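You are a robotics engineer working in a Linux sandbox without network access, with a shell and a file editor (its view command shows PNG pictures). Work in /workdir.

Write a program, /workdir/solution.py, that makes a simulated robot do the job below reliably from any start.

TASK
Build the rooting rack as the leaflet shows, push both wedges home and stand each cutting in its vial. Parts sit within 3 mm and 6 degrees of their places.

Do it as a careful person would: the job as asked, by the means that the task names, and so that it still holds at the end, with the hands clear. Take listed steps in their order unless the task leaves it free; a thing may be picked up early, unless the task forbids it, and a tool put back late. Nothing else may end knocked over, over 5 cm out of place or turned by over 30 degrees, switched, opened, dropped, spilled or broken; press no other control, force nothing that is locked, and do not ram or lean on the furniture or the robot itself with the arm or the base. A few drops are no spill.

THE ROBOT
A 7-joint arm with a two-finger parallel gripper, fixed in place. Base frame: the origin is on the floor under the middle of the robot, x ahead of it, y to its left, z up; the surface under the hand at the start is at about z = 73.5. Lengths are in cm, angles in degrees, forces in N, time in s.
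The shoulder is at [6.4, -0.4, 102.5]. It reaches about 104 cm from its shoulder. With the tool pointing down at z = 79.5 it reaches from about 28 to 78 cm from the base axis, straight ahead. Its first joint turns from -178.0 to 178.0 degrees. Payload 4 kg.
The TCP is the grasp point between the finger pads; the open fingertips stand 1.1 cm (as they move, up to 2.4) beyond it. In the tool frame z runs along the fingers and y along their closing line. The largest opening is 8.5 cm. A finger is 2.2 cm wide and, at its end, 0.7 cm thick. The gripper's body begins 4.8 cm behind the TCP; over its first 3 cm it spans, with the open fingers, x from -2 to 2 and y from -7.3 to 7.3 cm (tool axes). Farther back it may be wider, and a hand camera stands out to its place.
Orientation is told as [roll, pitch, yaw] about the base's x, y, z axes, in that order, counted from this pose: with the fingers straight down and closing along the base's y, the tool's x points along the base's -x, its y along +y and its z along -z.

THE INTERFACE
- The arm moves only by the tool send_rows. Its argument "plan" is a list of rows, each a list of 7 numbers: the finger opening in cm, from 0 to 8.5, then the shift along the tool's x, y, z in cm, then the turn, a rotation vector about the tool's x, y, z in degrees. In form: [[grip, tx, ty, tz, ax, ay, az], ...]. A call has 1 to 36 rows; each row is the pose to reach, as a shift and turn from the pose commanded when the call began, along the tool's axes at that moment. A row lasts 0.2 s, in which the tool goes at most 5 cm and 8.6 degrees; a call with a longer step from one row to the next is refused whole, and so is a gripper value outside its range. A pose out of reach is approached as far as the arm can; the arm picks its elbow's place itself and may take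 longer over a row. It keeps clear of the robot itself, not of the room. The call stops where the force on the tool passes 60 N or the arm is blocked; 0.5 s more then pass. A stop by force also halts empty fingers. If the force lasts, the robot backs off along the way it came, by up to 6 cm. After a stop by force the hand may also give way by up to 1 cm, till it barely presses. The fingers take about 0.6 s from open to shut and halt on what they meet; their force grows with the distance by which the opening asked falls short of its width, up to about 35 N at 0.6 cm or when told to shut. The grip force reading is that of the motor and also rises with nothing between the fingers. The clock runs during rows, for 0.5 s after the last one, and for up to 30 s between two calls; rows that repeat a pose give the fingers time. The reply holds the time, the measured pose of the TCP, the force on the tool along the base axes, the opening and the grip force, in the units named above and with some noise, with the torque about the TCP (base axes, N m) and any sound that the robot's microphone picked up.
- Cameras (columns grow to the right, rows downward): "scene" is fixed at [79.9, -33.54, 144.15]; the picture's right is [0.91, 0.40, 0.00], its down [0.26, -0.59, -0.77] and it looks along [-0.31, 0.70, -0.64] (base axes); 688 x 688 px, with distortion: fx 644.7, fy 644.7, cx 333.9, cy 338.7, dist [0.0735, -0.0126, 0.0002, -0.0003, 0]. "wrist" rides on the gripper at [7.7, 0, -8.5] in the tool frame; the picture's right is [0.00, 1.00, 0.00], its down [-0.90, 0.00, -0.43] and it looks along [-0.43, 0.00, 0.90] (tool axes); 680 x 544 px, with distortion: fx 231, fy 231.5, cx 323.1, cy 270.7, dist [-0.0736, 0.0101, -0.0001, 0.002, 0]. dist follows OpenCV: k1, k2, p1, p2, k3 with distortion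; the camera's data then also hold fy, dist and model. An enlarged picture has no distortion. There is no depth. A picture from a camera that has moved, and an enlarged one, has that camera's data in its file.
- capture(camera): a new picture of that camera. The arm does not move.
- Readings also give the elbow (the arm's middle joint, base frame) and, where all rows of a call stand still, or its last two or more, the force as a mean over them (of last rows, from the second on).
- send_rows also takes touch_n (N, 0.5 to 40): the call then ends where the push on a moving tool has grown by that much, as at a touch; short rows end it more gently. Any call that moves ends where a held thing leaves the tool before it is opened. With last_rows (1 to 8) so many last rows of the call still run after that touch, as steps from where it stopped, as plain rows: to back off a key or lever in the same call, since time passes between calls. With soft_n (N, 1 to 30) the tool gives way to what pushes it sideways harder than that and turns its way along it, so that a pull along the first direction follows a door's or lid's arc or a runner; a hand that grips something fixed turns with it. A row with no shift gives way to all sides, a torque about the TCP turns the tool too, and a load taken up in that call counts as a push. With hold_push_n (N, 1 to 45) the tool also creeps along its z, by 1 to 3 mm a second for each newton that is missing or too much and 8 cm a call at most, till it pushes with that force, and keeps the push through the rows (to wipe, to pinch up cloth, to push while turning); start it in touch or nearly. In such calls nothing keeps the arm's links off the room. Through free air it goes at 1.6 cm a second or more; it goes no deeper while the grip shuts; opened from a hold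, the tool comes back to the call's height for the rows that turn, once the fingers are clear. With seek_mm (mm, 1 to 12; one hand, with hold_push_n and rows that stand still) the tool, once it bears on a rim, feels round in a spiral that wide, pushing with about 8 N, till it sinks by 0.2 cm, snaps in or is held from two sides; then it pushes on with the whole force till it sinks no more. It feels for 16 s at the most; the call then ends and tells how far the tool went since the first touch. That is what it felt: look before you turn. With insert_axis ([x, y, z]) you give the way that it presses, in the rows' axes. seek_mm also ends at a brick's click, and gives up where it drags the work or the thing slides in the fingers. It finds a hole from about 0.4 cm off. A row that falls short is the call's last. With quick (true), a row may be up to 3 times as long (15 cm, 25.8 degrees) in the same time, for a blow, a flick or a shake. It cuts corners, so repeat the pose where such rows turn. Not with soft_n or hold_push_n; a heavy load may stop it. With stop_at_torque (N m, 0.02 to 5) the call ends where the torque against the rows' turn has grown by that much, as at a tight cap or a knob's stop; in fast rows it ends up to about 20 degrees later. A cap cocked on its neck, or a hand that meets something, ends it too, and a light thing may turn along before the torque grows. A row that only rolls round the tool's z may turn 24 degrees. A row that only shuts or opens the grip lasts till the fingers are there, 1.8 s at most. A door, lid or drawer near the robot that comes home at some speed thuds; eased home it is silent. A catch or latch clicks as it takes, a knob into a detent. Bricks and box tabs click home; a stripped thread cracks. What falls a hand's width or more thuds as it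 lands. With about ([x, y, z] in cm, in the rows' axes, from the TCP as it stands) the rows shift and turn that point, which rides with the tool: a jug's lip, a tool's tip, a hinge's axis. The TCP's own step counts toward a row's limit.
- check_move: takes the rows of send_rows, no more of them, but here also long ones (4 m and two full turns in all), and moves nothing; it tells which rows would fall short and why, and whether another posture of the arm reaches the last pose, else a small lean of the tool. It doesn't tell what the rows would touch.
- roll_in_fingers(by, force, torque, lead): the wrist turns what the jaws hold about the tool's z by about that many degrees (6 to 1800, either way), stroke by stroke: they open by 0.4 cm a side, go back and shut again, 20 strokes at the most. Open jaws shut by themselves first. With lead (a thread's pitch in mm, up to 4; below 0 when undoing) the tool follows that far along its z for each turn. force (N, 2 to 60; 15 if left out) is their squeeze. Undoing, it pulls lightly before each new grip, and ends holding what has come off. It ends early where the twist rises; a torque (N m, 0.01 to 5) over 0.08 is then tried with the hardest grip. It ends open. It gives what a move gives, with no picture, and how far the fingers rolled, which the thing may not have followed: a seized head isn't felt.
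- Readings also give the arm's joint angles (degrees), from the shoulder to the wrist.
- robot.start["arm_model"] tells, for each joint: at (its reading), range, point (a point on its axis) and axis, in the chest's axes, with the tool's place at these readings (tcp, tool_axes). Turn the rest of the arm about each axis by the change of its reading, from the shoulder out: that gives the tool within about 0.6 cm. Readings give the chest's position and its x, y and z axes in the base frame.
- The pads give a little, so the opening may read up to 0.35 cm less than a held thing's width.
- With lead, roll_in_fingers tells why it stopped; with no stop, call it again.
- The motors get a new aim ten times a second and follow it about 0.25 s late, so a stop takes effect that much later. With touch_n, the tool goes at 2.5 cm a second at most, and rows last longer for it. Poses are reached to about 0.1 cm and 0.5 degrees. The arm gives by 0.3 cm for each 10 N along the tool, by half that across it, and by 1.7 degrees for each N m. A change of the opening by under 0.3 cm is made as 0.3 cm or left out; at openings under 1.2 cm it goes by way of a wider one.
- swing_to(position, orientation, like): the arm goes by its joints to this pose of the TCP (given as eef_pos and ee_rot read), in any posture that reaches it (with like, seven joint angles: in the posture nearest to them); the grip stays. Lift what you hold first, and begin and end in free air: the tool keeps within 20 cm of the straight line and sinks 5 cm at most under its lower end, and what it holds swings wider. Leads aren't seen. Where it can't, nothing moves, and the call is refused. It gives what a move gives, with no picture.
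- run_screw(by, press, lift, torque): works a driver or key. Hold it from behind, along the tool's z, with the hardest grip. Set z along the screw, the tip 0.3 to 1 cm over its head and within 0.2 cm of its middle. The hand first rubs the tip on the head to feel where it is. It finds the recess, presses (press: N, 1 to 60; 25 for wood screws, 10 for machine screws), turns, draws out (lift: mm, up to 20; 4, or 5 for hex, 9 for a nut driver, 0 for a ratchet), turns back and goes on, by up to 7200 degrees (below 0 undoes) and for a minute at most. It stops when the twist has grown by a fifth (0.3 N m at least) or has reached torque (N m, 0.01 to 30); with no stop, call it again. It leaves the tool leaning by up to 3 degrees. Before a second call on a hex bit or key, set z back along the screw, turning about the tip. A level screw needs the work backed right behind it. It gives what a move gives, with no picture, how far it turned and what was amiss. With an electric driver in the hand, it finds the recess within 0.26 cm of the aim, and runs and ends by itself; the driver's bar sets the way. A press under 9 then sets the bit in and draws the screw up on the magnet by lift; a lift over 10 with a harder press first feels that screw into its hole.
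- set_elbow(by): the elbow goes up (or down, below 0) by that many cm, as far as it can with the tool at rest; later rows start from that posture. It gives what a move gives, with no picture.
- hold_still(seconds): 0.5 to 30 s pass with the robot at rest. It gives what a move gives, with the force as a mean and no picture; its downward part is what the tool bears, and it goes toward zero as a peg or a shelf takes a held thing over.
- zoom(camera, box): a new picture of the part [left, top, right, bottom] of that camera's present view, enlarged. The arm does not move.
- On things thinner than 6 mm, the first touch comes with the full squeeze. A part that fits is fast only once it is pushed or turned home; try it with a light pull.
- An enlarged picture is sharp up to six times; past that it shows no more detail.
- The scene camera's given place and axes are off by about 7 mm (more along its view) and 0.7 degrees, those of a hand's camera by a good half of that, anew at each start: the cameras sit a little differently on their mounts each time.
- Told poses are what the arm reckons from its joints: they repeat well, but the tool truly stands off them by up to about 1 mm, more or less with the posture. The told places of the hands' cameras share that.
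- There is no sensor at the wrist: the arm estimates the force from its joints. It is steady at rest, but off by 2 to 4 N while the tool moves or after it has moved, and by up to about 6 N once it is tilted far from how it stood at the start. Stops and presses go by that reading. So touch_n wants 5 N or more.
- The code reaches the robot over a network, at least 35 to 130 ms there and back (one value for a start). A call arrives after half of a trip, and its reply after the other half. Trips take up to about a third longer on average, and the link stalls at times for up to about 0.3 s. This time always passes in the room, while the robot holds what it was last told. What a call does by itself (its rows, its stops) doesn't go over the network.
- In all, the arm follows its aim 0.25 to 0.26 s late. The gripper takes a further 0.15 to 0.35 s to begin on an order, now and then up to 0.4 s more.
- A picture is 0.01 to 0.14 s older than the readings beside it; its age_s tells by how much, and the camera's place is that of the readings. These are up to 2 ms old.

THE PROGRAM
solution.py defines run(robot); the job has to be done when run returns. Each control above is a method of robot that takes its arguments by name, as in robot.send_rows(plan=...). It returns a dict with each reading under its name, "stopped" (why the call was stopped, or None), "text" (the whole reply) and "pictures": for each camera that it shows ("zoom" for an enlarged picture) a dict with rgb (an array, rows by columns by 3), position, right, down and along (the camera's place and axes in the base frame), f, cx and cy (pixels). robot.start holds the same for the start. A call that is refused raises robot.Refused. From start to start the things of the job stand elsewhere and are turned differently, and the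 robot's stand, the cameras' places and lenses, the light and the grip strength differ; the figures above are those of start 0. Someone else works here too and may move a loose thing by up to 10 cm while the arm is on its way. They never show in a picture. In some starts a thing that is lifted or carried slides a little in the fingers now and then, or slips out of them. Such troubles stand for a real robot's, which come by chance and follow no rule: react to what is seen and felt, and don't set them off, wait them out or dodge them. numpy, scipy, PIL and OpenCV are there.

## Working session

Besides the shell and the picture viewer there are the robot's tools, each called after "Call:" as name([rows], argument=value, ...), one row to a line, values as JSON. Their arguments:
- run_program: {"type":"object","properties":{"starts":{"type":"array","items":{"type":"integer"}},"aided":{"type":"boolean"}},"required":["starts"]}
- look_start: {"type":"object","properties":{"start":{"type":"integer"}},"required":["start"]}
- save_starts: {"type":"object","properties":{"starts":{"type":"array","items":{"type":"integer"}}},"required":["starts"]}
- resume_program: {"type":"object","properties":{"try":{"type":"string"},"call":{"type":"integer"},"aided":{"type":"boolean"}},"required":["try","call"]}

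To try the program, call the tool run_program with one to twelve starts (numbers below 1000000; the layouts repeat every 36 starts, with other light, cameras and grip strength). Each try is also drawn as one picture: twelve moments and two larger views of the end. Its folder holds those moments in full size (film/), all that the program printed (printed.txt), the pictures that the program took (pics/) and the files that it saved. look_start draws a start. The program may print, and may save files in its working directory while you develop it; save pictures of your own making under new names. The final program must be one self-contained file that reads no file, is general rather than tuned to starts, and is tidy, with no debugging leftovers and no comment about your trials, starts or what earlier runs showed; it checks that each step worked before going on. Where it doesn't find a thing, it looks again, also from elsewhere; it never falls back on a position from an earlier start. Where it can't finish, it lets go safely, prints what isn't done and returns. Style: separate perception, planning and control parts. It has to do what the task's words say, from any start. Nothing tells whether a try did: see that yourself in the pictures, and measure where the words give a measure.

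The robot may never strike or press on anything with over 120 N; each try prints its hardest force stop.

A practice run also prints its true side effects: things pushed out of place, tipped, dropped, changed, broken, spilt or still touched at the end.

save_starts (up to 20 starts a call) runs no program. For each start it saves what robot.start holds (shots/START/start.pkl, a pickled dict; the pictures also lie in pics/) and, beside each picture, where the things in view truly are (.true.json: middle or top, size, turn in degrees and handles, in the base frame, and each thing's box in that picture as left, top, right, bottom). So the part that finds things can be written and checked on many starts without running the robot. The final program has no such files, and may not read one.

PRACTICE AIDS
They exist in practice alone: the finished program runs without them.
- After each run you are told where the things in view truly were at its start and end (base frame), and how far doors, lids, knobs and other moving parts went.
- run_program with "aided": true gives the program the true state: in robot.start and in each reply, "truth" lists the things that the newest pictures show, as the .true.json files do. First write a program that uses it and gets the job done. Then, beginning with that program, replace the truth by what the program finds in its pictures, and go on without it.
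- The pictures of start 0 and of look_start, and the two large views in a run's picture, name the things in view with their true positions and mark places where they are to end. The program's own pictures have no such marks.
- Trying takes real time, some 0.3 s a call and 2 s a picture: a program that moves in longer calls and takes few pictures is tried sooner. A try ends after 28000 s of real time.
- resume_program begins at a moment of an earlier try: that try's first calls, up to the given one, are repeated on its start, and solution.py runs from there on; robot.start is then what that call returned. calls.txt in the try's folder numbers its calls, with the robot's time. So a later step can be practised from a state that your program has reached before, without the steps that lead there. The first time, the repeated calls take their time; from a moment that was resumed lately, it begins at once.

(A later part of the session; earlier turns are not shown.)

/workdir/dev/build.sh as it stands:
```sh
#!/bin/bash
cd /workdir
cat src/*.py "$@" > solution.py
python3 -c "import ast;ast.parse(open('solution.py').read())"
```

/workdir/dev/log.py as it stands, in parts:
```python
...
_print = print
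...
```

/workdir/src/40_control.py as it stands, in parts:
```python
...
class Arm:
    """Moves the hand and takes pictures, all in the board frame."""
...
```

```bash
cd /workdir && cat src/40_control.py && cat src/12_kinds.py
```

```text
# ==================================================================================================
# Control
# ==================================================================================================

class Setback(Exception):
    """A step did not work out; the job looks again and retries."""


class Hindered(Setback):
    """The hand could not get to where it was meant to go."""


class GiveUp(Exception):
    """The job cannot be finished."""


class Arm:
    """Moves the hand and takes pictures, all in the board frame."""

    def __init__(self, robot):
        self.robot, self.reading, self.opening, self.gripping = robot, robot.start, 8.5, False
        self.mount_errors = {"wrist": np.eye(4), "scene": np.eye(4)}
        self.told_aim, self.readings = told_tool(robot.start), 1
        self.set_board(np.eye(4))

    def set_board(self, board):
        start = self.robot.start
        chest = rigid(np.transpose(start["chest axes"]), start["chest position"])
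        self.board, self.kinematics = board, Kinematics(start["arm_model"], inv(board) @ chest)

    @property
    def tool(self):
        return inv(self.board) @ told_tool(self.reading)

    @property
    def aim(self):
        """The pose last commanded, from which the next rows count."""
        return inv(self.board) @ self.told_aim

    @property
    def joints(self):
        return np.array(self.reading["joint angles"])

    @property
    def width(self):
        return self.reading["grip_width"]

    @property
    def feels_something(self):
        return self.width > 0.15 and self.reading["grasp_force"] > 1.5

    def locate(self, view):
        return view.locate(self.board, self.mount_errors[view.name])

    def view(self, picture, camera):
        return self.locate(View(picture, camera, self.reading))

    def look(self, camera="wrist"):
        return self.view(self.robot.capture(camera=camera)["pictures"][camera], camera)

    def zoom(self, view, points):
        """An enlarged picture of the part of the present view in which the points lie."""
        uv = np.clip(view.project(points), 0, view.size)
        low, high = uv.min(0), uv.max(0)
        half = np.clip((0.55 * (high - low) / view.size).max(), 0.085, 0.5) * view.size
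        middle = np.clip((low + high) / 2, half, view.size - half)
        bounds = [int(edge) for edge in (*(middle - half), *(middle + half))]
        return self.view(self.robot.zoom(camera=view.name, box=bounds)["pictures"]["zoom"], view.name)

    def note(self, reading, expected, may_touch=False):
        """Takes in a reading; tells whether the move ended at a touch."""
        self.reading, stopped = reading, reading["stopped"]
        lag = untwist(inv(expected) @ told_tool(reading))  # poses scatter, so the aim is averaged
        self.readings = 1 if norm(lag[:3]) > 0.2 or norm(lag[3:]) > 1 else min(self.readings + 1, 6)
        self.told_aim = expected @ twist(lag / self.readings)
        if self.gripping and (not self.feels_something or "left the tool" in str(stopped)):
            self.gripping = False
            raise Setback("it slipped out of the fingers")
        if stopped and not may_touch:
            raise Hindered(f"the arm was {stopped}")
        return bool(stopped)

    def send(self, steps, **options):
        plan = [[float(self.opening), *map(float, step)] for step in steps]
        return self.note(self.robot.send_rows(plan=plan, **options),
                         self.told_aim @ twist(steps[-1]), "touch_n" in options)

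    def trace(self, poses, stride=4.0, **options):
        """Takes the tool through closely spaced poses; tells whether it ended at a touch."""
        poses = list(poses)
        while poses:
            origin, steps = inv(self.aim), [np.zeros(6)]
            while poses and len(steps) < 30 and norm(steps[-1][3:]) < 130:
                step = untwist(origin @ poses.pop(0))
                change = step - steps[-1]
                count = int(max(norm(change[:3]) / stride, norm(change[3:]) / 8.2)) + 1
                steps += list(np.linspace(steps[-1], step, count + 1)[1:])
            if self.send(steps[1:], **options):
                return True
        return False

    def glide(self, goal, stride=2.0, **options):
        """Moves in a straight line."""
        start = self.aim
        step = untwist(inv(start) @ goal)
        count = int(max(norm(step[:3]) / stride, norm(step[3:]) / 5)) + 1
        return self.trace([start @ twist(step * (k + 1) / count) for k in range(count)], **options)

    def grip(self, opening):
        self.opening, self.gripping = opening, False
        self.send([np.zeros(6)])

    def swing(self, posture, splits=3):
        """Goes by the joints, in halves where the whole way is refused."""
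        told = self.board @ self.kinematics.forward(posture[None])[0][0]
        angles = Rotation.from_matrix(told[:3, :3] @ FINGERS_DOWN).as_euler("xyz", degrees=True)
        try:
            self.note(self.robot.swing_to(position=told[:3, 3].tolist(), like=posture.tolist(),
                                          orientation=angles.tolist()), told)
        except self.robot.Refused:
            if np.abs(posture - self.joints).max() < 30 or not splits:
                self.trace(self.kinematics.forward(between(self.joints, posture))[0])
            else:
                self.swing((self.joints + posture) / 2, splits - 1)
                self.swing(posture, splits - 1)

    def travel(self, posture, points, solids):
        """Takes the arm to a posture, keeping the points (tool frame) clear of the solids."""
        route = plan_route(self.kinematics, self.joints, posture, points, solids)
        if route is None:
            raise Hindered("no free way for the arm")
        for stage in route:
            change = np.abs(stage - self.joints)
            if change[[0, 2, 4, 6]].max() > 20:
                self.swing(stage)
            elif change.max() > 0.5:
                self.trace(self.kinematics.forward(between(self.joints, stage))[0])


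@dataclass
class Pinch:
    """A place on a part where two opposite faces can be gripped."""
    centre: tuple
    across: np.ndarray
    width: float
    depths: tuple       # how far past the centre the fingertips may reach, best first
    cost: float = 0.0


@dataclass(eq=False)
class Kind:
    """A sort of part: its shape, its colours, how it comes to rest and where it can be held."""
    name: str
    shape: Shape
    colours: list       # (colour, the solids of that colour)
    rests: list         # poses on level ground, up to a shift and a turn about the vertical
    pinches: list
    turns: int = 1      # so many turns about its own z axis look alike; 0 for any
    slack: tuple = 0, 0  # how far it strays from such a rest: height, tilt
    is_soft: bool = False

    @property
    def squeeze(self):
        """By how much the opening asked falls short of the width; a hard grip crushes a plant."""
        return 0.5 if self.is_soft else 1.0


def lying(axis, angle, height):
    return shift(0, 0, height) @ turn(axis, angle)


def all_round(z, width, depths, cost=0.0):
    return [Pinch((0, 0, z), heading(angle), width, depths, cost) for angle in range(0, 180, 15)]


CHEEKS = Kind("cheek", CHEEK, [("wood", CHEEK.solids)], [lying(Y, 90, 0.6)],
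              [Pinch((0, 0, 6.4), X, 1.2, (1.2,)), Pinch((0, 0, 7.8), Y, 3.2, (1.3, 0.5), 1.0),
               Pinch((0, 0, 5.0), Y, 5.4, (1.0, 0.3, -0.2), 1.5)], 2)
SLATES = Kind("slate", SLATE, [("slate", [SLATE.solids[0].swollen(0.2)])],
              [lying(X, -90, 0.25), lying(X, 90, 0.25)],
              [Pinch((x, 0, 3.0), Y, 0.5, (1.1,), 0.3 * abs(x)) for x in (0, -2, 2)])
RAILS = Kind("top rail", RAIL, [("wood", RAIL.solids)], [np.eye(4)],
             [Pinch((x, 0, 0.5), Y, 5.0, (0.9, 0.3), 0.4 * abs(x)) for x in (0, -2, 2)], 2)
WEDGES = Kind("wedge", WEDGE, [("walnut", WEDGE.solids)],
              [np.eye(4), lying(X, 90, 0.6), lying(X, -90, 0.6), lying(Y, -90, 2.2)],
              [Pinch((-1.75, 0, 1.2), Y, 1.2, (0.8, 0.4, 0.0)),
               *(Pinch((x, 0, 0.6), Y, 1.2, (0.3, 0.0), 2.0) for x in (-1, 0, 1, 1.8)),
               Pinch((0, 0, 0.7), X, 4.4, (0.35, 0.0), 3.0),
               Pinch((-1.3, 0, 1), Z, 2.0, (0.2, -0.42), 2.0),
               Pinch((-1.0, 0, 1), Z, 2.0, (0.2, -0.2), 2.0)])
VIALS = Kind("vial", VIAL, [("glass", VIAL.solids)], [np.eye(4), lying(X, 90, VIAL_RADIUS)],
             all_round(9.8, 2.8, (1.1, 0.5)) + all_round(6.5, 2.8, (1.0, 0.5), 2.0), 0)
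CUTTINGS = {
    colour: Kind(f"{colour} cutting", CUTTING, [(colour, LEAF_FAN), ("wood", CORK)],
                 [lying(X, 96, 1.55)],
                 all_round(1.3, 2.9, (0.7, 0.4))
                 + [Pinch((x, 0, 0.2), Z, 2.45, (-0.35,), 3.0 + abs(x)) for x in (0, -0.5, 0.5)],
                 0, (0.15, 8), True)
    for colour in ("purple", "green", "red", "yellow")}


@dataclass(eq=False)
class Part:
    kind: Kind
    pose: np.ndarray = None     # None while its whereabouts are unknown
    fitted: bool = False        # whether it is in its place in the rack
    hints: tuple = ()           # poses near which it may be, while it is lost
    evidence: float = 0.0       # how much speaks for it lying this way round and not the other

    def lose(self):
        self.pose, self.hints = None, (self.pose,)

    @property
    def solids(self):
        return [] if self.pose is None else moved(self.kind.shape.solids, self.pose)

    @property
    def hiders(self):
        return [] if self.pose is None else moved(self.kind.shape.opaque, self.pose)

    @property
    def points(self):
        return apply(self.pose, self.kind.shape.skin)


@dataclass
class Seat:
    """A place in the rack."""
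    name: str
    kind: Kind
    pose: np.ndarray
    entry: np.ndarray           # from where the part is let go back to where it starts to go in
    mouths: list                # the points to watch as it goes in, in the part's frame
    short: tuple = 0, 0, 0      # from its place to where it is let go, if it is pressed home after
    part: Part = None           # the part that sits in it

    def poses(self, base):
        count = self.kind.turns or 24
        return np.array([base @ self.pose @ turn(Z, 360 * k / count) for k in range(count)])

    def goals(self, base):
        return self.poses(base @ shift(self.short))

    def miss(self, base, pose):
        """How far the middle of a part at this pose is from its place, and how far it is turned."""
        middle = self.kind.shape.skin.mean(0) * Z
        distance = norm(apply(pose, middle) - apply(base @ self.pose, middle))
        if self.kind.turns:
            return distance, min(gap(goal, pose)[1] for goal in self.poses(base))
        return distance, angle_between(pose[:3, 2], Z)

    def takes(self, base, pose):
        distance, angle = self.miss(base, pose)
        return distance < 0.35 + 1.35 * norm(self.short) and angle < 6


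def rack_seats(leaf_order):
    """The rack's places in the leaflet's order."""
    sides = (("left", -1), ("right", 1))
    return [
        *(Seat(f"{name} cheek", CHEEKS, shift(side * MORTISE_X, 0, BASE_TOP), 1.15 * Z, [2 * Z])
          for name, side in sides),
        Seat("slate", SLATES, shift(0, SLOT_Y, SOCKET_FLOOR), (BASE_TOP - SOCKET_FLOOR) * Z, [2 * Z]),
        Seat("top rail", RAILS, shift(0, 0, RAIL_SEAT), 2.75 * Z,
             [x * X + 2 * Z for x in span(MORTISE_X)]),
        *(Seat(f"{name} wedge", WEDGES, shift(side * 14.0, 0, RAIL_TOP) @ turn(Z, 90 + 90 * side),
               0.9 * side * X, [-X], 1.7 * side * X) for name, side in sides),
        *(Seat(f"vial {k + 1}", VIALS, shift(x, 0, SOCKET_FLOOR), (RAIL_TOP - SOCKET_FLOOR) * Z,
               [11 * Z]) for k, x in enumerate(SOCKETS_X)),
        *(Seat(f"{colour} cutting", CUTTINGS[colour], shift(x, 0, SOCKET_FLOOR + VIAL_LENGTH),
               4.8 * Z, [Z]) for colour, x in zip(leaf_order, SOCKETS_X))]


ABOVE_VIALS = 12.5  # the height at which the hand passes over everything loose
BLANKET = box(span(70), (-70, 32), (-5, ABOVE_VIALS - 2.8))
OFF_TABLE = [box(span(70), (-60, -26.2), span(30)), box((52, 70), span(60), span(30)),
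             box((-70, -52), span(60), span(30))]


class Bench:
    """What is known of the things on the table."""

    GROUND = [box(BOARD_X, BOARD_Y, (-3, 0)), box(span(70), (-25, 70), (-5, TABLE_Z))]
    FENCE = [box(span(5), (-30, 70), (-5, 90)).moved(shift(x, 0, 0)) for x in span(74)]

    def __init__(self):
        self.base, self.leaflet, self.reference = np.eye(4), None, None
        self.parts = [*(Part(CHEEKS, rest) for rest in CHEEK_RESTS), Part(SLATES, SLATE_REST),
                      Part(RAILS, RAIL_REST), *map(Part, [WEDGES] * 2 + [VIALS] * 4),
                      *map(Part, CUTTINGS.values())]

    def loose(self, *kinds):
        return [part for part in self.parts if not part.fitted and (not kinds or part.kind in kinds)]

    def known(self, *kinds):
        return [part for part in self.loose(*kinds) if part.pose is not None]

    def fitted(self, *kinds):
        return [part for part in self.parts if part.fitted and (not kinds or part.kind in kinds)]

    def lost(self):
        """The parts to look for, the plainest to see first."""
        return sorted((part for part in self.parts if part.pose is None),
                      key=lambda part: (part.kind is VIALS, part.kind is WEDGES))

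    def accept(self, seat, part):
        part.pose = min(seat.poses(self.base), key=lambda pose: gap(pose, part.pose)[1])
        part.fitted, seat.part = True, part

    def rack(self, *without):
        return [*moved(BASE.solids, self.base),
                *(solid for part in self.fitted() if part not in without for solid in part.solids)]

    def rack_top(self):
        """The parts into which the next part goes, as one shape."""
        pieces = [(part.kind.shape, part.pose) for part in self.fitted(CHEEKS, RAILS, VIALS)]
        pieces += [] if self.fitted(RAILS) else [(BASE, self.base)]
        return Shape(np.vstack([apply(pose, shape.edges) for shape, pose in pieces]),
                     [solid for shape, pose in pieces for solid in moved(shape.opaque, pose)])

    def move_rack(self, by):
        self.base = by @ self.base
        for part in self.fitted():
            part.pose = by @ part.pose

    def clutter(self, *without):
        """Everything else that stands about; glass, which topples, gets a wider berth."""
        return [*self.FENCE, *FIXTURES.solids, *moved(LEAFLET.solids, self.leaflet),
                *(solid.swollen(0.4 * (part.kind is VIALS)) for part in self.loose()
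                  if part not in without for solid in part.solids)]

    def solids(self, *without):
        return [*self.GROUND, *self.rack(*without), *self.clutter(*without)]

    def obstacles(self, *without):
        """What a travelling hand avoids; loose things may have been moved to anywhere."""
        return [BLANKET, *self.solids(*without)]

    def hiders(self, *without):
        return [*moved(BASE.solids, self.base), *FIXTURES.solids,
                *(solid for part in self.parts if part not in without for solid in part.hiders)]
```

```bash
cd /workdir && cat src/50_scout.py && cat dev/log.py dev/gf.py dev/lg
```

```text
# ==================================================================================================
# Perception with the arm's help: keeping track of the bench
# ==================================================================================================

# Where the hand stands, to which side of it the camera is, and how far the fingers lean.
SURVEY = [((20, -11, 22), 180, 12), ((-8, -11, 23), 180, 20), ((-39, -9, 22), 180, 5),
          ((-30, -8, 22), 90, -10), ((0, -5, 22), 90, -62), ((0, -8, 22), 90, -10),
          ((31, -8, 20), 90, -10), ((38, -9, 20), 0, 5), ((8, -11, 23), 0, 20), ((-22, -9, 22), 0, 12)]
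UNSEEN_LEAFLET = box(span(50), (0, 40), (-1, 0)).moved(shift(0, 10, 0) @ LEAFLET_LEAN)


class Scout:
    """Takes pictures and brings the bench up to date with them."""

    def __init__(self, arm, bench):
        self.arm, self.bench, self.searches = arm, bench, 0
        self.elusive = set()    # parts that seemed gone, and turned out not to be

    def tour(self, stops, solids):
        """Wrist views from those of the stops that the arm can get to."""
        arm, views = self.arm, []
        arm.grip(8.5)
        skin = hand_skin(arm.opening)
        for stop in stops if arm.joints[6] > 0 else stops[::-1]:
            with suppress(Hindered):
                arm.travel(lookout(arm.kinematics, leaning(*stop), skin, solids), skin, solids)
                views.append(arm.look())
        return views

    def get_bearings(self):
        """Locates the board and calibrates both cameras; gives the wrist views that did it."""
        arm = self.arm
        views = [arm.view(picture, camera) for camera, picture in arm.robot.start["pictures"].items()]
        for _ in range(3):
            arm.set_board(np.eye(4))
            arm.set_board(guess_board([arm.locate(view) for view in views]))
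            afar = self.sight([shift(x, -7, 0)[:3, 3] + span(np.array([13, 12, 0]))
                               for x in (-24, 0, 24)], "scene")
            tour = self.tour(SURVEY, [BLANKET.swollen(2.0), UNSEEN_LEAFLET])
            board, _ = fit_pose(tour, LANDMARKS, np.eye(4), (1.2, 1.2, 0.4, 0, 0, 1.2))
            arm.set_board(arm.board @ board)
            board, mount, support = calibrate([arm.locate(view) for view in tour])
            if support > 0.6:
                arm.set_board(arm.board @ board)
                arm.mount_errors.update(wrist=mount, scene=scene_mount([*map(arm.locate, afar)]))
                return [*map(arm.locate, tour)]
            views += [*tour, afar[0]]
        raise GiveUp("the work board was not found")

    def survey(self):
        """Finds board, leaflet and parts; gives the order of the cuttings on the leaflet."""
        bench, views = self.bench, self.get_bearings()
        bench.reference = board_colour(views)
        bench.leaflet, _ = find_leaflet(views, bench.reference)
        self.find_lost(views)
        for distance in (0, 4, -4):
            order = read_leaflet(views, bench.leaflet)
            if order:
                return order
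            x, y, _ = bench.leaflet[:3, 3]
            views += self.tour([((x + distance, y - 12, 17), 90, -55)], bench.obstacles())
        raise GiveUp("the leaflet could not be read")

    def find_lost(self, views):
        """Looks in the views for every part whose whereabouts are unknown."""
        bench = self.bench
        finder = Finder(views, bench.reference, bench.hiders())
        finder.discount("glass", moved(LEAFLET.solids, bench.leaflet))
        for part in bench.parts:
            finder.discount(part.kind.colours[0][0], part.solids)
        behind_leaflet = box(span(22), (-1, 40), (-2, 30)).moved(
            frame(bench.leaflet[:3, 3], Z, bench.leaflet[:3, 0]))
        for part in bench.lost():
            hiders = bench.hiders()
            solids = [behind_leaflet, *OFF_TABLE, *hiders,
                      *(solid for other in bench.parts for solid in other.solids)]
            pose, sure = best_fit([finder.find(part.kind, solids, hiders),
                                   *(finder.near(part.kind, hint, hiders) for hint in part.hints)])
            if sure > 0.25:
                part.pose, part.evidence = pose, 0.02
                finder.discount(part.kind.colours[0][0], part.solids)
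                if part.hints and gap(pose, part.hints[0])[0] < 0.6:
                    self.elusive.add(part)

    def review(self, views, parts):
        """Checks that loose parts still show where they were; tells whether all do."""
        for part in parts:
            if colour_share(views, part, self.bench.reference, self.bench.hiders(part)) < 0.1:
                part.lose()
        return all(part.pose is not None for part in parts)

    def search(self):
        """Looks over the whole table again, each time from other places."""
        self.searches += 1
        aside = 3 * heading(137 * self.searches) + self.searches % 3 * Z
        views = self.tour([(place + aside, side, lean) for place, side, lean in SURVEY if lean > -45],
                          self.bench.obstacles())
        self.review(views, self.bench.known())
        self.find_lost(views)

    def sight(self, regions, camera="wrist"):
        """A wide view, and an enlarged one of each set of points."""
        wide = self.arm.look(camera)
        return [wide, *(self.arm.zoom(wide, points) for points in regions)]

    def check_around(self, view, part):
        """Makes sure that nothing near the hand has been moved, maybe into its way."""
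        near = [other for other in self.bench.known() if other not in {part, *self.elusive}
                and norm((other.points.mean(0) - self.arm.tool[:3, 3])[:2]) < 20]
        if not self.review([view], near):
            raise Setback("something close by is not where it was")

    def bears_out(self, views, part, pose, support):
        """Whether edges and colour agree, as far as they are in view, that the part is there."""
        if part in self.elusive:
            return not support < 0.22
        share = colour_share(views, Part(part.kind, pose), self.bench.reference, self.bench.hiders(part))
        return not (support < 0.33 or share < 0.1)

    def confirm(self, part):
        """Takes a close look at a loose part and corrects its pose; gives the wide view."""
        views, hiders = self.sight([part.points]), self.bench.hiders(part)
        pose, support = best_fit(settle_pose(views, part.kind, part.pose, reach, yaw, hiders)
                                 for reach, yaw in ((0.3, 4), (1.0, 12)))
        if part.kind is VIALS and abs(pose[2, 2]) < 0.5:
            part.evidence += right_way_round(views[-1], pose, hiders)
            if part.evidence < 0:
                pose, part.evidence = pose @ END_FOR_END, -part.evidence
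        distance, angle = gap(pose, part.pose)
        if not self.bears_out(views, part, pose, support):
            part.lose()
            raise Setback(f"the {part.kind.name} is not where it was")
        part.pose = pose
        if distance > 1.0 or angle > 15:
            raise Setback(f"the {part.kind.name} lies otherwise than it seemed")
        return views[0]

    def in_hand(self, views, move):
        """How the tool stands to the part between its fingers; None if that cannot be made out."""
        tool, part = self.arm.tool, move.part
        flattened = tool @ np.diag([1, self.arm.width / move.width if part.kind.is_soft else 1, 1, 1])
        pose, support = held_pose(views, part.kind.shape, flattened @ inv(move.grasp),
                                  tool @ shift(1.3 * Z), self.bench.hiders(part))
        if support < (0.15 if part in self.elusive else 0.26):
            return None
        return twist(untwist(inv(pose) @ flattened))

    def follow_rack(self, views, about, load):
        """Corrects the pose of the rack, which stands loose, if it has clearly shifted."""
        bench = self.bench
        by, support = best_fit(
            fit_pose(views, bench.rack_top(), np.eye(4), (reach, reach, 0, 0, 0, yaw),
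                     bench.hiders() + load, about) for reach, yaw in ((0.15, 0.4), (0.8, 3)))
        distance, angle = gap(about, by @ about)
        if support > 0.35 and (distance > 0.2 or angle > 0.5):
            bench.move_rack(by)

    def at_rack(self, seat, part, pose):
        """Views of a part at a seat from both cameras, each trued to the rack as it shows there."""
        bench, middle = self.bench, self.bench.base @ seat.pose
        load = [solid.swollen(0.1) for solid in moved(part.kind.shape.opaque, pose)]
        regions = [apply(middle, mouth + span(np.full(3, 3.5))) for mouth in seat.mouths]
        views = self.sight(regions) + self.sight(regions, "scene")[1:]
        self.follow_rack(views, middle, load)
        for view in views:
            across = frame(middle[:3, 3], np.mean(regions, (0, 1)) - view.eye, view.camera[:3, 0])
            seen, support = fit_pose([view], bench.rack_top(), np.eye(4), (0.1, 0.1, 0, 0, 0, 0),
                                     bench.hiders() + load, across)
            if support > 0.35:
                view.camera = inv(seen) @ view.camera
        return views

    def check_seated(self, seat, part, place):
        """Measures a part that should be at a place on the base."""
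        bench = self.bench
        views = self.at_rack(seat, part, bench.base @ place)
        spread = np.array([0.08, 0.08, 0.08, 0.6, 0.6, 0.6 if part.kind.turns else 0])
        part.pose, support = best_fit(fit_pose(views, part.kind.shape, bench.base @ place,
                                               scale * spread, bench.hiders(part), trust=100)
                                      for scale in (1, 7))
        if not self.bears_out(views, part, part.pose, support):
            part.lose()
        if part.pose is None or not seat.takes(bench.base, part.pose):
            raise Setback(f"the {part.kind.name} does not sit in its place")


# ---- development logging (not part of the final program) ----
import pickle, time, traceback, sys, copy
np.set_printoptions(suppress=True, linewidth=200, precision=2)
_LOG = open('log.txt', 'w'); _T0 = time.time(); _S = dict(n=0, job=None, truth=None); _FITS = []
def log(*a):
    print(f"#{_S['n']}", *a, file=_LOG, flush=True)
class _Spy:
    def __init__(self, robot): self._r = robot; self.start = robot.start; self.Refused = robot.Refused
    def __getattr__(self, name):
        f = getattr(self._r, name)
        def call(**k):
            try: r = f(**k)
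            except self.Refused as e:
                log('REFUSED', name, str(e)[:150]); raise
            _S['n'] += 1
            for p in r.get('pictures', {}).values(): p['call'] = _S['n']; _S.setdefault('pics', []).append(_S['n'])
            if 'truth' in r and r.get('pictures'): _S['truth'] = r['truth']
            if 'eef_pos' in r:
                arm = _S['job'].arm; T = inv(arm.board) @ told_tool(r)
                snd = [l[:80] for l in r['text'].replace('heard: \n','heard: ').split('\n') if 'sound' in l or 'heard' in l]
                log(f"  {name[:5]} n{len(k.get('plan', []))}", {a: b for a, b in k.items() if a not in ('plan', 'position', 'orientation', 'like')} or '', f"t{r['t']:.0f}", T[:3, 3], 'F', np.round(arm.board[:3, :3].T @ r['force'], 1), 'g', r['grip_width'], r['grasp_force'], (r['stopped'] or '')[:70], *snd)
            return r
        return call
_vi = View.__init__
def _view_init(self, picture, *a):
    _vi(self, picture, *a); self.call = picture.get('call', 0)
View.__init__ = _view_init
def _light(v):
    w = copy.copy(v); w.rgb = None; return w.__dict__
_fp = fit_pose
_NAMES = {id(globals()[n]): n for n in 'BASE CHEEK SLATE RAIL WEDGE VIAL CUTTING LEAFLET LANDMARKS'.split()}
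def fit_pose(views, shape, pose, spread, hiders=(), axes=None, **k):
    out, s = _fp(views, shape, pose, spread, hiders, axes, **k)
    chain = [sys._getframe(i).f_code.co_name for i in (1, 2, 3, 4, 5)]
    if 'find' not in chain and 'held_pose' not in chain:
        A = pose if axes is None else axes
        who = next(c for c in chain if c not in ('settle_pose', '<listcomp>', '<genexpr>', 'best_fit', '<lambda>'))
        log(' fit', who, _NAMES.get(id(shape), 'rack'), [v.call for v in views][:4], untwist(inv(A) @ out @ inv(pose) @ A), f's{s:.2f}', 'at', out[:3, 3])
        _FITS.append(dict(who=who, shape=_NAMES.get(id(shape)) or shape.edges, views=[_light(v) for v in views], pose=pose, spread=spread, hiders=[(h.pose, h.half, h.is_round) for h in hiders], axes=axes, out=out, s=s, k=k))
    return out, s
_hp = held_pose
def held_pose(views, shape, pose, A, hiders):
    out, s = _hp(views, shape, pose, A, hiders)
    log(' held', _NAMES.get(id(shape)), [v.call for v in views][:4], untwist(inv(A) @ out @ inv(pose) @ A), f's{s:.2f}', 'at', out[:3, 3])
    _FITS.append(dict(who='in_hand', shape=_NAMES.get(id(shape)), views=[_light(v) for v in views], pose=pose, spread=None, hiders=[(h.pose, h.half, h.is_round) for h in hiders], axes=A, out=out, s=s, k={}))
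    return out, s
_ff = Finder.find
def _find(self, kind, *a):
    p, s = _ff(self, kind, *a); log(' found', kind.name, None if p is None else (p[:3, 3], p[:3, 2]), round(s, 2)); return p, s
Finder.find = _find
_nm = Planner.next_move
def _next(self, seat):
    m = _nm(self, seat)
    if isinstance(m, Nudge): log('PLAN nudge', m.part.kind.name, m.part.pose[:3, 3], m.stroke); return m
    f = m and bool(m.seat); tl = lambda T: round(angle_between(T[:3, 2], -Z))
    log('PLAN', seat.name, m and (m.part.kind.name, m.part.pose[:3, 3], '>', m.goal[:3, 3], f, m.width, tl(m.part.pose @ m.grasp), tl(m.goal @ m.grasp), round(m.cost, 1)))
    return m
Planner.next_move = _next
_st = Job.step
def _step(self, seat):
    b = self.bench
    if not self.hand.move: pickle.dump(dict(n=_S['n'], start={k: v for k, v in self.arm.robot.start.items() if k != 'pictures'}, board=self.arm.board, mount=self.arm.mount_errors, opening=self.arm.opening,
                     base=b.base, leaflet=b.leaflet, reference=b.reference, parts=[(p.pose, p.fitted) for p in b.parts], order=[s.name.split()[0] for s in self.seats[-4:]],
                     seats=[b.parts.index(s.part) if s.part else None for s in self.seats]), open(f"state{_S['n']}.pkl", 'wb'))
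    log('STEP', seat.name, 'real', round(time.time() - _T0))
    return _st(self, seat)
Job.step = _step
_cs = colour_share
def colour_share(views, part, *a):
    r = _cs(views, part, *a); log(' share', sys._getframe(1).f_code.co_name, part.kind.name, round(float(r), 2)); return r
_se = Scout.check_seated
def _seated(self, seat, part, place):
    try: _se(self, seat, part, place)
    finally: log('SEATED', seat.name, part.pose is not None and np.array(seat.miss(self.bench.base, part.pose)))
Scout.check_seated = _seated
def restore(robot, path):
    d = pickle.load(open(path, 'rb')); now = robot.start
    robot.start = d['start']
    job = _S['job'] = Job(robot); arm, b = job.arm, job.bench
    arm.reading, arm.mount_errors, arm.opening = now, d['mount'] if isinstance(d['mount'], dict) else dict(wrist=d['mount'], scene=np.eye(4)), d['opening']; arm.set_board(d['board'])
    b.base = d.get('base', np.eye(4))
    b.leaflet, b.reference = d['leaflet'], d['reference']
    for p, (pose, fitted) in zip(b.parts, d['parts']): p.pose, p.fitted = pose, fitted
    job.seats = rack_seats(d['order'])
    for s, k in zip(job.seats, d['seats']): s.part = None if k is None else b.parts[k]
    _S['n'] = d['n']; arm.told_aim = told_tool(now)
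    return job
def main(robot):
    job = _S['job'] = Job(robot); job.run()
_print = print
def print(*a, **k):
    _print(*a, **k)
    if 'file' not in k: log('PRINT', *a)
def run(robot):
    try: main(_Spy(robot))
    except Exception: print(traceback.format_exc()[-900:])
    pickle.dump(_FITS, open('fits.pkl', 'wb')); pickle.dump(_S.get('pics', []), open('piccalls.pkl', 'wb'))
    print('calls', _S['n'], 'real', round(time.time() - _T0), 't', _S['job'].arm.reading['t'])

def resume(robot, path):
    job = restore(robot, path)
    job.scout.survey = lambda: None; seats = job.seats; globals()['rack_seats'] = lambda o: seats; fl = job.fill
    job.fill = lambda seat: seat.part or fl(seat); job.run()
import re,sys,glob
for r in sys.argv[1:]:
    print('==',r); cur=None; out=[]
    for l in open(f'runs/{r}/log.txt'):
        if ' PLAN ' in l:
            m=re.search(r"\('(\w+) cutting'.*np.float64\((2\.\d)\)",l)
            cur=[l.split()[0],m.group(1),m.group(2),[]] if m else None
            if 'nudge' in l: cur=[l.split()[0],l.split()[3],'nudge',[]]
            if cur: out.append(cur)
        m=re.search(r" g ([\d.]+) ([\d.]+)",l)
        if cur and m and float(m.group(2))>2: cur[3].append((float(m.group(1)),float(m.group(2))))
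    for c in out:
        if c[3] or c[2]=='nudge': print(c[:3], c[3][:3], 'max',max([f for _,f in c[3]] or [0]))
#!/bin/bash
# lg RUN from to [all]
awk -v a=$2 -v b=$3 '{n=substr($1,2)+0; if(n>=a&&n<=b)print}' /workdir/runs/$1/log.txt | if [ -z "$4" ]; then grep -v " fit follow_rack\| fit at_rack\| share \|STEP"; else cat; fi | sed 's/np.float64//g; s/array//g; s/  */ /g' | cut -c1-170
```

```bash
cd /workdir && dev/lg 031_start0 665 680 all | cut -c1-220; echo; dev/lg 031_start0 860 875 all | cut -c1-220; echo; dev/lg 031_start3 440 455 all | cut -c1-220; ls runs/031_start0 | head -50
```

```text
#665 send_ n2 t909 [ 9.6 0.01 18.82] F [-0.9 -0.6 -2.4] g 4.04 0.1 
#666 swing n0 t911 [29.73 1.93 14.94] F [ 0.9 -1.3 1.9] g 4.04 0.1 
#668 fit confirm CUTTING [667, 668] [ 0.02 -0.01 0.04 -0. -1.75 -0.45] s0.68 at [28.09 3.71 1.54]
#668 fit confirm CUTTING [667, 668] [ 0.02 -0.01 0.04 -0. -1.76 -0.4 ] s0.68 at [28.09 3.71 1.54]
#668 share bears_out purple cutting 0.74
#668 share review yellow cutting nan
#669 send_ n5 {'touch_n': 8.0} t916 [29.68 2.02 5.6 ] F [ 0.2 -1.5 2.5] g 4.04 0.1 
#671 fit confirm CUTTING [670, 671] [-0.06 0. -0.03 0. 0.3 0.12] s0.71 at [28.05 3.75 1.52]
#671 fit confirm CUTTING [670, 671] [-0.06 -0. -0.03 0. 0.31 0.07] s0.71 at [28.05 3.76 1.52]
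#671 share bears_out purple cutting 0.63
#672 send_ n2 {'touch_n': 8.0} t918 [29.67 2.01 3.09] F [-0.7 -1.1 3.6] g 4.04 0.1 
#673 send_ n1 t919 [29.69 2. 3.12] F [-0.3 -2. 2.5] g 2.44 7.9 
#674 send_ n4 t920 [29.67 2. 4.2 ] F [-0.6 -1.2 0.6] g 2.4 0.0 stopped in row 4: the held thing left the tool; the commanded pose is 
#674 PRINT purple cutting: it slipped out of the fingers
#675 send_ n1 t921 [29.69 2.02 4.18] F [-0.6 -1.7 0.4] g 4.08 0.0 
#676 send_ n4 t922 [30.87 0.82 6.76] F [-0.5 -0.6 1.3] g 4.08 0.1 
#677 send_ n3 t923 [30.79 0.77 14.9 ] F [-0.2 -1.1 0.6] g 4.08 0.1 
#677 STEP purple cutting real 1284
#678 send_ n1 t925 [30.78 0.79 14.94] F [-0.4 -1.5 1.3] g 8.52 0.0 
#679 swing n0 t928 [-19.58 -10.72 24.08] F [ 0.1 -2.2 1. ] g 8.52 0.0 

#860 swing n0 t1267 [-20.46 -17.56 20.31] F [-1.2 0.5 1.3] g 4.12 0.0 
#861 swing n0 t1269 [-0.85 -9.72 14.89] F [-0.8 -0.9 0.6] g 4.12 0.0 
#863 fit confirm CUTTING [862, 863] [-0.04 -0.04 0.06 -0. -0.07 -0.11] s0.77 at [-3.06 -8.44 1.66]
#863 fit confirm CUTTING [862, 863] [-0.04 -0.04 0.06 0. -0.07 -0.12] s0.77 at [-3.07 -8.44 1.66]
#863 share bears_out green cutting 0.82
#864 send_ n5 {'touch_n': 8.0} t1273 [-1.01 -9.7 5.51] F [-1.3 -0.1 2.3] g 4.12 0.1 
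#866 fit confirm CUTTING [865, 866] [-0.05 -0.03 -0.01 -0. 0.55 -0.14] s0.74 at [-3.12 -8.44 1.65]
#866 fit confirm CUTTING [865, 866] [-0.05 -0.03 -0.01 -0. 0.54 -0.14] s0.74 at [-3.12 -8.43 1.65]
#866 share bears_out green cutting 0.59
#867 send_ n2 {'touch_n': 8.0} t1275 [-1.03 -9.75 3.03] F [-1.1 -2.5 0.9] g 4.12 0.1 
#868 send_ n1 t1276 [-1.03 -9.76 3.06] F [-1. -2.7 1.5] g 2.2 26.9 
#869 send_ n1 t1278 [-1.02 -9.76 3.05] F [-1.1 -2.5 0.8] g 4.12 0.2 
#869 PRINT green cutting: the green cutting was not gripped
#870 send_ n4 t1279 [-0.96 -9.83 14.95] F [-1. -0.1 0.7] g 4.12 0.2 
#870 STEP green cutting real 1613
#871 send_ n1 t1280 [-0.99 -9.83 14.99] F [-0.8 -0.4 0.8] g 8.52 0.0 
#872 swing n0 t1282 [ -8.47 -10.81 26.3 ] F [-1.3 -1.3 1.2] g 8.52 0.1 
#873 swing n0 t1284 [-24.71 -7.62 22.01] F [-1.5 -1.3 -0.4] g 8.52 0.0 
#875 swing n0 t1287 [ 5.35 -9.64 27.01] F [-1. -0.8 0.7] g 8.52 0.0 

#440 send_ n1 t529 [ 25.37 -21.79 15.55] F [-0.6 -0.4 -0.3] g 4.05 0.0 
#442 fit confirm CUTTING [441, 442] [ 0.05 0.04 0.01 0. -1.48 -0.86] s0.75 at [ 27.11 -21.53 1.52]
#442 fit confirm CUTTING [441, 442] [ 0.05 0.04 0.01 0. -1.49 -0.86] s0.75 at [ 27.11 -21.53 1.52]
#442 share bears_out purple cutting 0.75
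#442 share review red cutting nan
#442 share review yellow cutting 0.89
#443 send_ n5 {'touch_n': 8.0} t534 [ 25.29 -21.83 5.8 ] F [-0.8 -0.3 -0.5] g 4.05 0.1 
#445 fit confirm CUTTING [444, 445] [ 0.01 0.01 0.01 -0. -0.2 0.22] s0.75 at [ 27.1 -21.53 1.53]
#445 fit confirm CUTTING [444, 445] [ 0.01 0.01 0.01 -0. -0.2 0.22] s0.75 at [ 27.1 -21.53 1.53]
#445 share bears_out purple cutting 0.73
#446 send_ n2 {'touch_n': 8.0} t536 [ 25.3 -21.79 3.32] F [-0.1 -0.2 -0.3] g 4.05 0.0 
#447 send_ n1 t537 [ 25.29 -21.79 3.32] F [-0.1 -0.4 0.2] g 2.4 20.6 
#448 send_ n1 t538 [ 25.29 -21.79 3.32] F [-0.1 -0.3 -0.2] g 4.08 0.0 
#448 PRINT purple cutting: the purple cutting was not gripped
#449 send_ n5 t540 [ 25.31 -21.85 15.58] F [-0.8 -0.1 -1.6] g 4.11 0.0 
#449 STEP purple cutting real 843
#450 send_ n1 t541 [ 25.34 -21.84 15.55] F [-0.8 -0.1 -1.5] g 8.52 0.1 
#451 swing n0 t544 [-24.23 -6.96 22.94] F [-0.7 -0.4 -2.1] g 8.52 0.0 
#453 swing n0 t547 [ 5.8 -9.01 23.99] F [-0.5 -0.8 -1.7] g 8.52 0.0 
#455 send_ n17 t551 [ 30.99 -12.14 22.25] F [-1.1 -0.4 -1.5] g 8.52 0.1 
calls.txt
film
film.png
fits.pkl
log.txt
piccalls.pkl
pics
printed.txt
solution.py
state100.pkl
state1024.pkl
state1056.pkl
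state1087.pkl
state1118.pkl
state1149.pkl
state1182.pkl
state120.pkl
state1216.pkl
state1243.pkl
state1255.pkl
state1282.pkl
state156.pkl
state196.pkl
state205.pkl
state25.pkl
state258.pkl
state269.pkl
state305.pkl
state317.pkl
state351.pkl
state407.pkl
state441.pkl
state447.pkl
state448.pkl
state481.pkl
state600.pkl
state611.pkl
state65.pkl
state663.pkl
state677.pkl
state704.pkl
state710.pkl
state717.pkl
state729.pkl
state762.pkl
state803.pkl
state858.pkl
state870.pkl
state902.pkl
state932.pkl
```

```bash
cd /workdir && sed -n 1,109p src/10_kit.py && cat > exp/h.py <<'EOF'

def main(robot):
    def rows(plan, **k):
        r = robot.send_rows(plan=plan, **k); _print([p[0] for p in plan][-3:], plan[-1][3], '->', r['t'], r['grip_width'], r['grasp_force'], r['stopped']); return r
    class J: pass
    _S['job'] = J(); _S['job'].arm = Arm(robot._r)
    for g in (3.3, 3.0, 2.7, 2.4, 2.4, 2.1, 2.1):
        rows([[g, 0, 0, 0, 0, 0, 0]])
    rows([[2.1, 0, 0, -z, 0, 0, 0] for z in (0.5, 1, 1.5, 2)])
    rows([[2.1, 0, 0, z, 0, 0, 0] for z in (0.5, 1, 1.5, 2)])
    rows([[4.1, 0, 0, 0, 0, 0, 0]])
EOF
dev/build.sh dev/log.py exp/h.py
```

```text
# ==================================================================================================
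# The kit and the hand
# ==================================================================================================

BOARD_HEIGHT = 74.4                    # over the floor, roughly; it is measured at the start
BOARD_X, BOARD_Y, TABLE_Z = (-44, 44), (-23.5, 9), -0.9
BASE_TOP, RAIL_SEAT, RAIL_TOP, SOCKET_FLOOR = 2.0, 8.0, 9.0, 0.8
MORTISE_X, SOCKETS_X, SLOT_Y = 13.8, (-9.6, -3.2, 3.2, 9.6), -3.5
VIAL_RADIUS, VIAL_LENGTH = 1.4, 11.0
RINGS = list(itertools.product((-31.0, -23.5), (-7.5, -16.0)))
TUBES = list(itertools.product((23.5, 32.0), (-7.5, -16.0)))
CHEEK_RESTS = (shift(-22.5, 1.5, 1.36), shift(22.5, 1.5, 1.36))
SLATE_REST, RAIL_REST = shift(-33.5, 2.5, 0.4), shift(0, -17.5, 1.2)


def pierced_top(half_width, z):
    """The top edges that the base and the rail share: outline, mortises and round holes."""
    return np.vstack([rectangle(span(17), span(half_width), z, 2.0)]
                     + [rectangle((x - 0.64, x + 0.64), span(1.64), z) for x in span(MORTISE_X)]
                     + [circle(1.46, z, x, count=10) for x in SOCKETS_X])


def mirrored(half_profile):
    return [(0, y, z) for y, z in half_profile] + [(0, -y, z) for y, z in half_profile[::-1]]


BASE = Shape(np.vstack([pierced_top(4.5, BASE_TOP),
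                        rectangle(span(4.54), (SLOT_Y - 0.29, SLOT_Y + 0.29), BASE_TOP)]),
             [box(span(17), span(4.5), (0, BASE_TOP))])
FIXTURES = Shape(
    np.vstack([circle(r, 1.2, x, y, 8) for x, y in RINGS for r in (1.48, 2.0)]
              + [circle(r, 5.4, x, y, 8) for x, y in TUBES for r in (1.1, 1.7)]),
    [post(2.0, (0, 1.2), x, y) for x, y in RINGS] + [post(1.7, (0, 5.4), x, y) for x, y in TUBES]
    + [box((x - 1.7, x + 1.7), (-1.3, 4.3), (0, 1.2)) for x in span(22.5)]
    + [box((-39.05, -27.95), (1.3, 3.7), (0, 1.2))]
    + [box((x - 0.5, x + 0.5), (-20.7, -14.3), (0, 1.2)) for x in span(6.4)])

# A cheek's origin is amid its lower shoulders, a cutting's under its collar, the others' underneath.
CHEEK = Shape(
    np.vstack([prism(mirrored([(2.67, 0.03), (2.67, 5.97)]), 0.57 * X, 0.9),
               prism(mirrored([(1.6, -1), (1.6, 0)]), 0.6 * X, 0.6),
               prism(mirrored([(1.6, 6), (1.6, 8.6)]), 0.6 * X, 0.6),
               prism(mirrored([(0.64, 7), (0.64, 7.86)]), 0.6 * X, 0.6),
               rectangle(span(0.45), span(1.45), 8.75, 0.6)]),
    [box(span(0.6), span(2.7), (0, 6)), box(span(0.6), span(1.6), (-1.15, 8.75))],
    opaque=[box(span(0.58), span(2.68), (0.02, 5.98)), box(span(0.6), span(1.6), (-1, 8.6))])
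SLATE = Shape(block(span(4.5), 0.25, (0, 4), 0.9), [box(span(4.5), span(0.25), (0, 4))])
RAIL = Shape(np.vstack([pierced_top(2.5, 1.0), rectangle(span(17), span(2.5), 0.0, 2.0)]),
             [box(span(17), span(2.5), (0, 1))])
WEDGE_HEAD = box((-2.2, -0.4), span(0.6), (0, 2))
WEDGE = Shape(
    np.vstack([block((-2.18, -0.42), 0.58, (0.02, 1.98)), block((-0.4, 2.0), 0.6, (0, 0.8)),
               outline(np.array(mirrored([(0.4, 0.2), (0.4, 0.6)])) + 2.2 * X, 0.6)]),
    [WEDGE_HEAD, box(span(2.2), span(0.6), (0, 0.8))],
    opaque=[WEDGE_HEAD.swollen(-0.02), box((-0.5, 2.0), span(0.6), (0, 0.8)),
            box((1.9, 2.2), span(0.4), (0.2, 0.6))])
VIAL = Shape(np.vstack([circle(1.4, VIAL_LENGTH), circle(1.14, VIAL_LENGTH), circle(1.13, 0.5)]),
             [post(VIAL_RADIUS, (0, VIAL_LENGTH))],
             [(VIAL_RADIUS, 0.2, VIAL_LENGTH), (1.13, 0.5, VIAL_LENGTH)], [])
VIAL_ENDS = Shape(np.vstack([VIAL.edges, circle(1.2, 0), circle(1.4, 0.2)]), VIAL.solids, [], [])
END_FOR_END = shift(VIAL_LENGTH * Z) @ turn(X, 180)
CORK = [post(1.45, (0, 1.3)), post(1.35, (1.2, 1.4)), post(1.05, (-0.9, 0))]
STEM = post(0.2, (-5, 5.2))
LEAF_FAN = [box(span(2.2), span(0.7), (3.2, 6.0)), box(span(1.2), span(0.7), (6.0, 7.9))]
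CUTTING = Shape(
    np.vstack([circle(r, z) for r, z in ((1.35, 1.4), (1.45, 1.3), (1.45, 0), (0.93, -1))]),
    [*CORK, STEM, *LEAF_FAN],
    [(1.45, 0, 1.3), (1.05, -0.88, 0), (0.2, -4.8, -1), (0.2, 1.4, 3.0)], [*CORK, STEM])
LEAFLET = Shape(rectangle(span(21), (0, 29.7), 0.0, 2.5), [box(span(21), (-0.5, 29.7), (-0.8, 0))])
LEAFLET_LEAN = shift(0, 0, -0.3) @ turn(X, 60)

PAD_LENGTH = 3.75
FINGERS_DOWN = np.diag([-1.0, 1.0, -1.0])   # the tool's axes at zero roll, pitch and yaw


def fingertip(opening):
    """How far the fingertips stand beyond the TCP; the fingers swing on links."""
    return np.sqrt(5.715 ** 2 - (opening / 2 - 0.52) ** 2) - 3.28


def link(a, b, half_width, half_thickness):
    a, b = np.array(a, float), np.array(b, float)
    return Solid(frame((a + b) / 2, b - a, X), (half_width, half_thickness, norm(b - a) / 2 + 0.5))


@lru_cache(maxsize=None)
def hand_solids(opening):
    """The hand in the tool frame, pads first."""
    tip, half = fingertip(opening), opening / 2
    crank = np.interp(opening, (0, 4, 8.5), (5.7, 6.3, 6.3)), -6.3 - 0.29 * opening
    finger = [box(span(1.1), (half, half + 0.7), (tip - PAD_LENGTH, tip)),
              box(span(0.75), (half + 0.7, half + 1.35), (tip - 4.2, tip - 0.65)),
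              box(span(1.4), (half + 0.15, half + 2.5), (tip - 5.6, tip - 3.9)),
              link((0, half + 2.5, tip - 5), (0, *crank), 1.7, 0.65),
              link((0, half + 0.75, tip - 4.6), (0, 1.27, -7.9), 1.95, 0.6),
              link((0, 3.5, -8.6), (0, *crank), 0.6, 0.8)]
    return [part.moved(turn(Z, side)) for part in finger for side in (0, 180)] + [
        box(span(1.5), span(2.6), (-7, -4.8)), box(span(1.5), span(4.2), (-10.2, -6.8)),
        post(3.8, (-24, -10.1)), box((-5.7, -3.4), span(1.4), (-12.5, -8.2)),
        box((3.5, 8), span(4.8), (-17.7, -13.9)), box((3.5, 7), span(0.7), (-13.3, -10.2)),
        box((6.2, 9.9), span(1.4), (-11.7, -8.1))]


@lru_cache(maxsize=None)
def hand_skin(opening):
    return np.vstack([solid.skin(0.6 if k < 4 else 1.5)
                      for k, solid in enumerate(hand_solids(opening))])
```

Call:
resume_program(try="031_start0", call=867)

```text
start 0: the program ran to its end; ended at 1287 s after 10 calls; force stops 0; side effects: rack cutting0 broken; picture: runs/032_start0/film.png
truly, at the start (base frame, cm): side cheek middle [37.9, 60.6, 79.6], turned -45.0 degrees; locking wedge middle [26.0, 53.2, 75.4], turned -36.0 degrees; side cheek middle [69.8, 28.7, 79.6], turned -45.0 degrees; locking wedge middle [34.3, 49.9, 75.4], turned -43.0 degrees; top rail middle [40.4, 31.2, 76.1], turned -45.0 degrees; rooting vial middle [28.7, 66.8, 79.9], turned -136.0 degrees; tradescantia cutting middle [75.2, 24.7, 75.8], turned -2.0 degrees; rooting vial middle [36.1, 83.1, 74.9], turned 136.0 degrees; pothos cutting middle [45.0, 38.3, 75.8], turned 13.0 degrees; rooting vial middle [21.6, 69.7, 79.9], turned -154.0 degrees; coleus cutting middle [64.0, 1.5, 75.8], turned 114.0 degrees;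 rooting vial middle [18.3, 51.0, 79.9], turned -27.0 degrees; philodendron cutting middle [73.7, 8.9, 75.8], turned -62.0 degrees; slate sign middle [30.9, 69.0, 76.8], turned -45.0 degrees; work board middle [47.7, 38.5, 76.6], turned -45.0 degrees; rooting rack base middle [52.8, 43.6, 75.4], turned -45.0 degrees
truly, at the end (base frame, cm): side cheek middle [43.1, 53.4, 80.2], turned -45.0 degrees; locking wedge middle [42.9, 53.5, 84.4], turned -45.0 degrees; side cheek middle [62.6, 33.8, 80.2], turned -45.0 degrees; locking wedge middle [62.7, 33.7, 84.4], turned 135.0 degrees; top rail middle [52.8, 43.6, 82.9], turned -45.0 degrees; rooting vial middle [55.1, 41.3, 80.7], turned 179.0 degrees; tradescantia cutting middle [46.1, 50.3, 87.8], turned 93.0 degrees; rooting vial middle [59.6, 36.8, 80.7], turned 28.0 degrees; pothos cutting middle [44.9, 38.3, 75.8], turned 14.0 degrees; rooting vial middle [50.6, 45.9, 80.7], turned 158.0 degrees; coleus cutting middle [64.0, 1.5, 75.8], turned 114.0 degrees; rooting vial middle [46.0, 50.4, 80.7], turned -71.0 degrees; philodendron cutting middle [73.7, 8.9, 75.8], turned -62.0 degrees; slate sign middle [50.3, 41.1, 77.2], turned -45.0 degrees; work board middle [47.7, 38.5, 76.6], turned -45.0 degrees; rooting rack base middle [52.8, 43.6, 75.4], turned -45.0 degrees
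[3.3] 0 -> 1276.2 3.32 0.1 None
[3.0] 0 -> 1277.5 3.0 0.1 None
[2.7] 0 -> 1278.7 2.24 16.7 None
[2.4] 0 -> 1279.9 2.48 3.4 None
[2.4] 0 -> 1280.6 2.48 2.6 None
[2.1] 0 -> 1282.6 2.32 5.9 None
[2.1] 0 -> 1283.3 2.28 6.7 None
[2.1, 2.1, 2.1] -2 -> 1284.7 2.28 6.6 None
[2.1, 2.1, 2.1] 2 -> 1286.0 2.28 6.4 None
[4.1] 0 -> 1287.1 4.16 0.1 None
calls 10 real 937 t 1275.1
```

```bash
cd /workdir && cat > exp/h.py <<'EOF'

def main(robot):
    def rows(plan, **k):
        r = robot.send_rows(plan=plan, **k); _print([p[0] for p in plan][-3:], plan[-1][3], '->', r['t'], r['grip_width'], r['grasp_force'], r['stopped'] or ''); return r
    class J: pass
    _S['job'] = J(); _S['job'].arm = Arm(robot._r)
    for g in (3.3, 3.0, 2.7, 2.7, 2.7, 2.7):
        r = rows([[g, 0, 0, 0, 0, 0, 0]])
    _print(r['text'])
    for g in (4.1, 2.1, 2.1, 4.1, 2.4, 2.4, 4.1, 2.0, 2.0, 4.1):
        rows([[g, 0, 0, 0, 0, 0, 0]])
EOF
dev/build.sh dev/log.py exp/h.py
```

```text
(no output)
```

Call:
resume_program(try="031_start0", call=867)

```text
start 0: the program ran to its end; ended at 1292 s after 16 calls; force stops 0; side effects: rack cutting0 broken; rack cutting1 broken; picture: runs/033_start0/film.png
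truly, at the start (base frame, cm): side cheek middle [37.9, 60.6, 79.6], turned -45.0 degrees; locking wedge middle [26.0, 53.2, 75.4], turned -36.0 degrees; side cheek middle [69.8, 28.7, 79.6], turned -45.0 degrees; locking wedge middle [34.3, 49.9, 75.4], turned -43.0 degrees; top rail middle [40.4, 31.2, 76.1], turned -45.0 degrees; rooting vial middle [28.7, 66.8, 79.9], turned -136.0 degrees; tradescantia cutting middle [75.2, 24.7, 75.8], turned -2.0 degrees; rooting vial middle [36.1, 83.1, 74.9], turned 136.0 degrees; pothos cutting middle [45.0, 38.3, 75.8], turned 13.0 degrees; rooting vial middle [21.6, 69.7, 79.9], turned -154.0 degrees; coleus cutting middle [64.0, 1.5, 75.8], turned 114.0 degrees; rooting vial middle [18.3, 51.0, 79.9], turned -27.0 degrees; philodendron cutting middle [73.7, 8.9, 75.8], turned -62.0 degrees; slate sign middle [30.9, 69.0, 76.8], turned -45.0 degrees; work board middle [47.7, 38.5, 76.6], turned -45.0 degrees; rooting rack base middle [52.8, 43.6, 75.4], turned -45.0 degrees
truly, at the end (base frame, cm): side cheek middle [43.1, 53.4, 80.2], turned -45.0 degrees; locking wedge middle [42.9, 53.5, 84.4], turned -45.0 degrees; side cheek middle [62.6, 33.8, 80.2], turned -45.0 degrees; locking wedge middle [62.7, 33.7, 84.4], turned 135.0 degrees; top rail middle [52.8, 43.6, 82.9], turned -45.0 degrees; rooting vial middle [55.1, 41.3, 80.7], turned 179.0 degrees; tradescantia cutting middle [46.1, 50.3, 87.8], turned 93.0 degrees; rooting vial middle [59.6, 36.8, 80.7], turned 28.0 degrees; pothos cutting middle [44.9, 38.3, 75.8], turned 13.0 degrees; rooting vial middle [50.6, 45.9, 80.7], turned 158.0 degrees; coleus cutting middle [64.0, 1.5, 75.8], turned 114.0 degrees; rooting vial middle [46.0, 50.4, 80.7],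 turned -71.0 degrees; philodendron cutting middle [73.7, 8.9, 75.8], turned -62.0 degrees; slate sign middle [50.3, 41.1, 77.2], turned -45.0 degrees; work board middle [47.7, 38.5, 76.6], turned -45.0 degrees; rooting rack base middle [52.8, 43.6, 75.4], turned -45.0 degrees
[3.3] 0 -> 1276.2 3.32 0.1 
[3.0] 0 -> 1277.5 3.0 0.1 
[2.7] 0 -> 1278.7 2.24 16.7 
[2.7] 0 -> 1279.3 2.68 0.0 stopped in row 1: the held thing left the tool; the commanded pose is now the measured one
[2.7] 0 -> 1280.1 2.72 0.9 
[2.7] 0 -> 1280.8 2.72 0.9 
t: 1280.8
eef_pos: [45.14, 37.36, 77.34]
ee_rot: [0.2, -37.8, 102.9]
force: [-2.6, -1.1, 0.8]
mean force: [-2.63, -1.06, 0.75]
torque: [-0.12, -0.3, -0.12]
grip_width: 2.72
grasp_force: 0.9
joint angles: [19.5, 50.6, -6.0, 101.0, -60.3, 38.3, -48.1]
elbow: [36.8, 10.3, 129.29]
joints allow a turn about the tool's z of: [130.0, -330.0]
chest position: [0.01, -0.01, 102.48]
chest axes: [[1.0, 0.0, 0.0], [0.0, 1.0, 0.0], [0.0, 0.0, 1.0]]
[4.1] 0 -> 1282.0 4.12 0.0 
[2.1] 0 -> 1283.1 2.2 12.4 
[2.1] 0 -> 1284.3 3.08 0.1 stopped in row 1: the held thing left the tool; the commanded pose is now the measured one
[4.1] 0 -> 1285.4 4.12 0.1 
[2.4] 0 -> 1286.4 2.44 0.1 
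[2.4] 0 -> 1287.1 2.44 0.0 
[4.1] 0 -> 1288.2 4.12 0.0 
[2.0] 0 -> 1289.6 2.04 5.7 
[2.0] 0 -> 1290.5 2.12 2.7 stopped in row 1: the held thing left the tool; the commanded pose is now the measured one
[4.1] 0 -> 1291.7 4.08 0.1 
calls 16 real 22 t 1275.1
```

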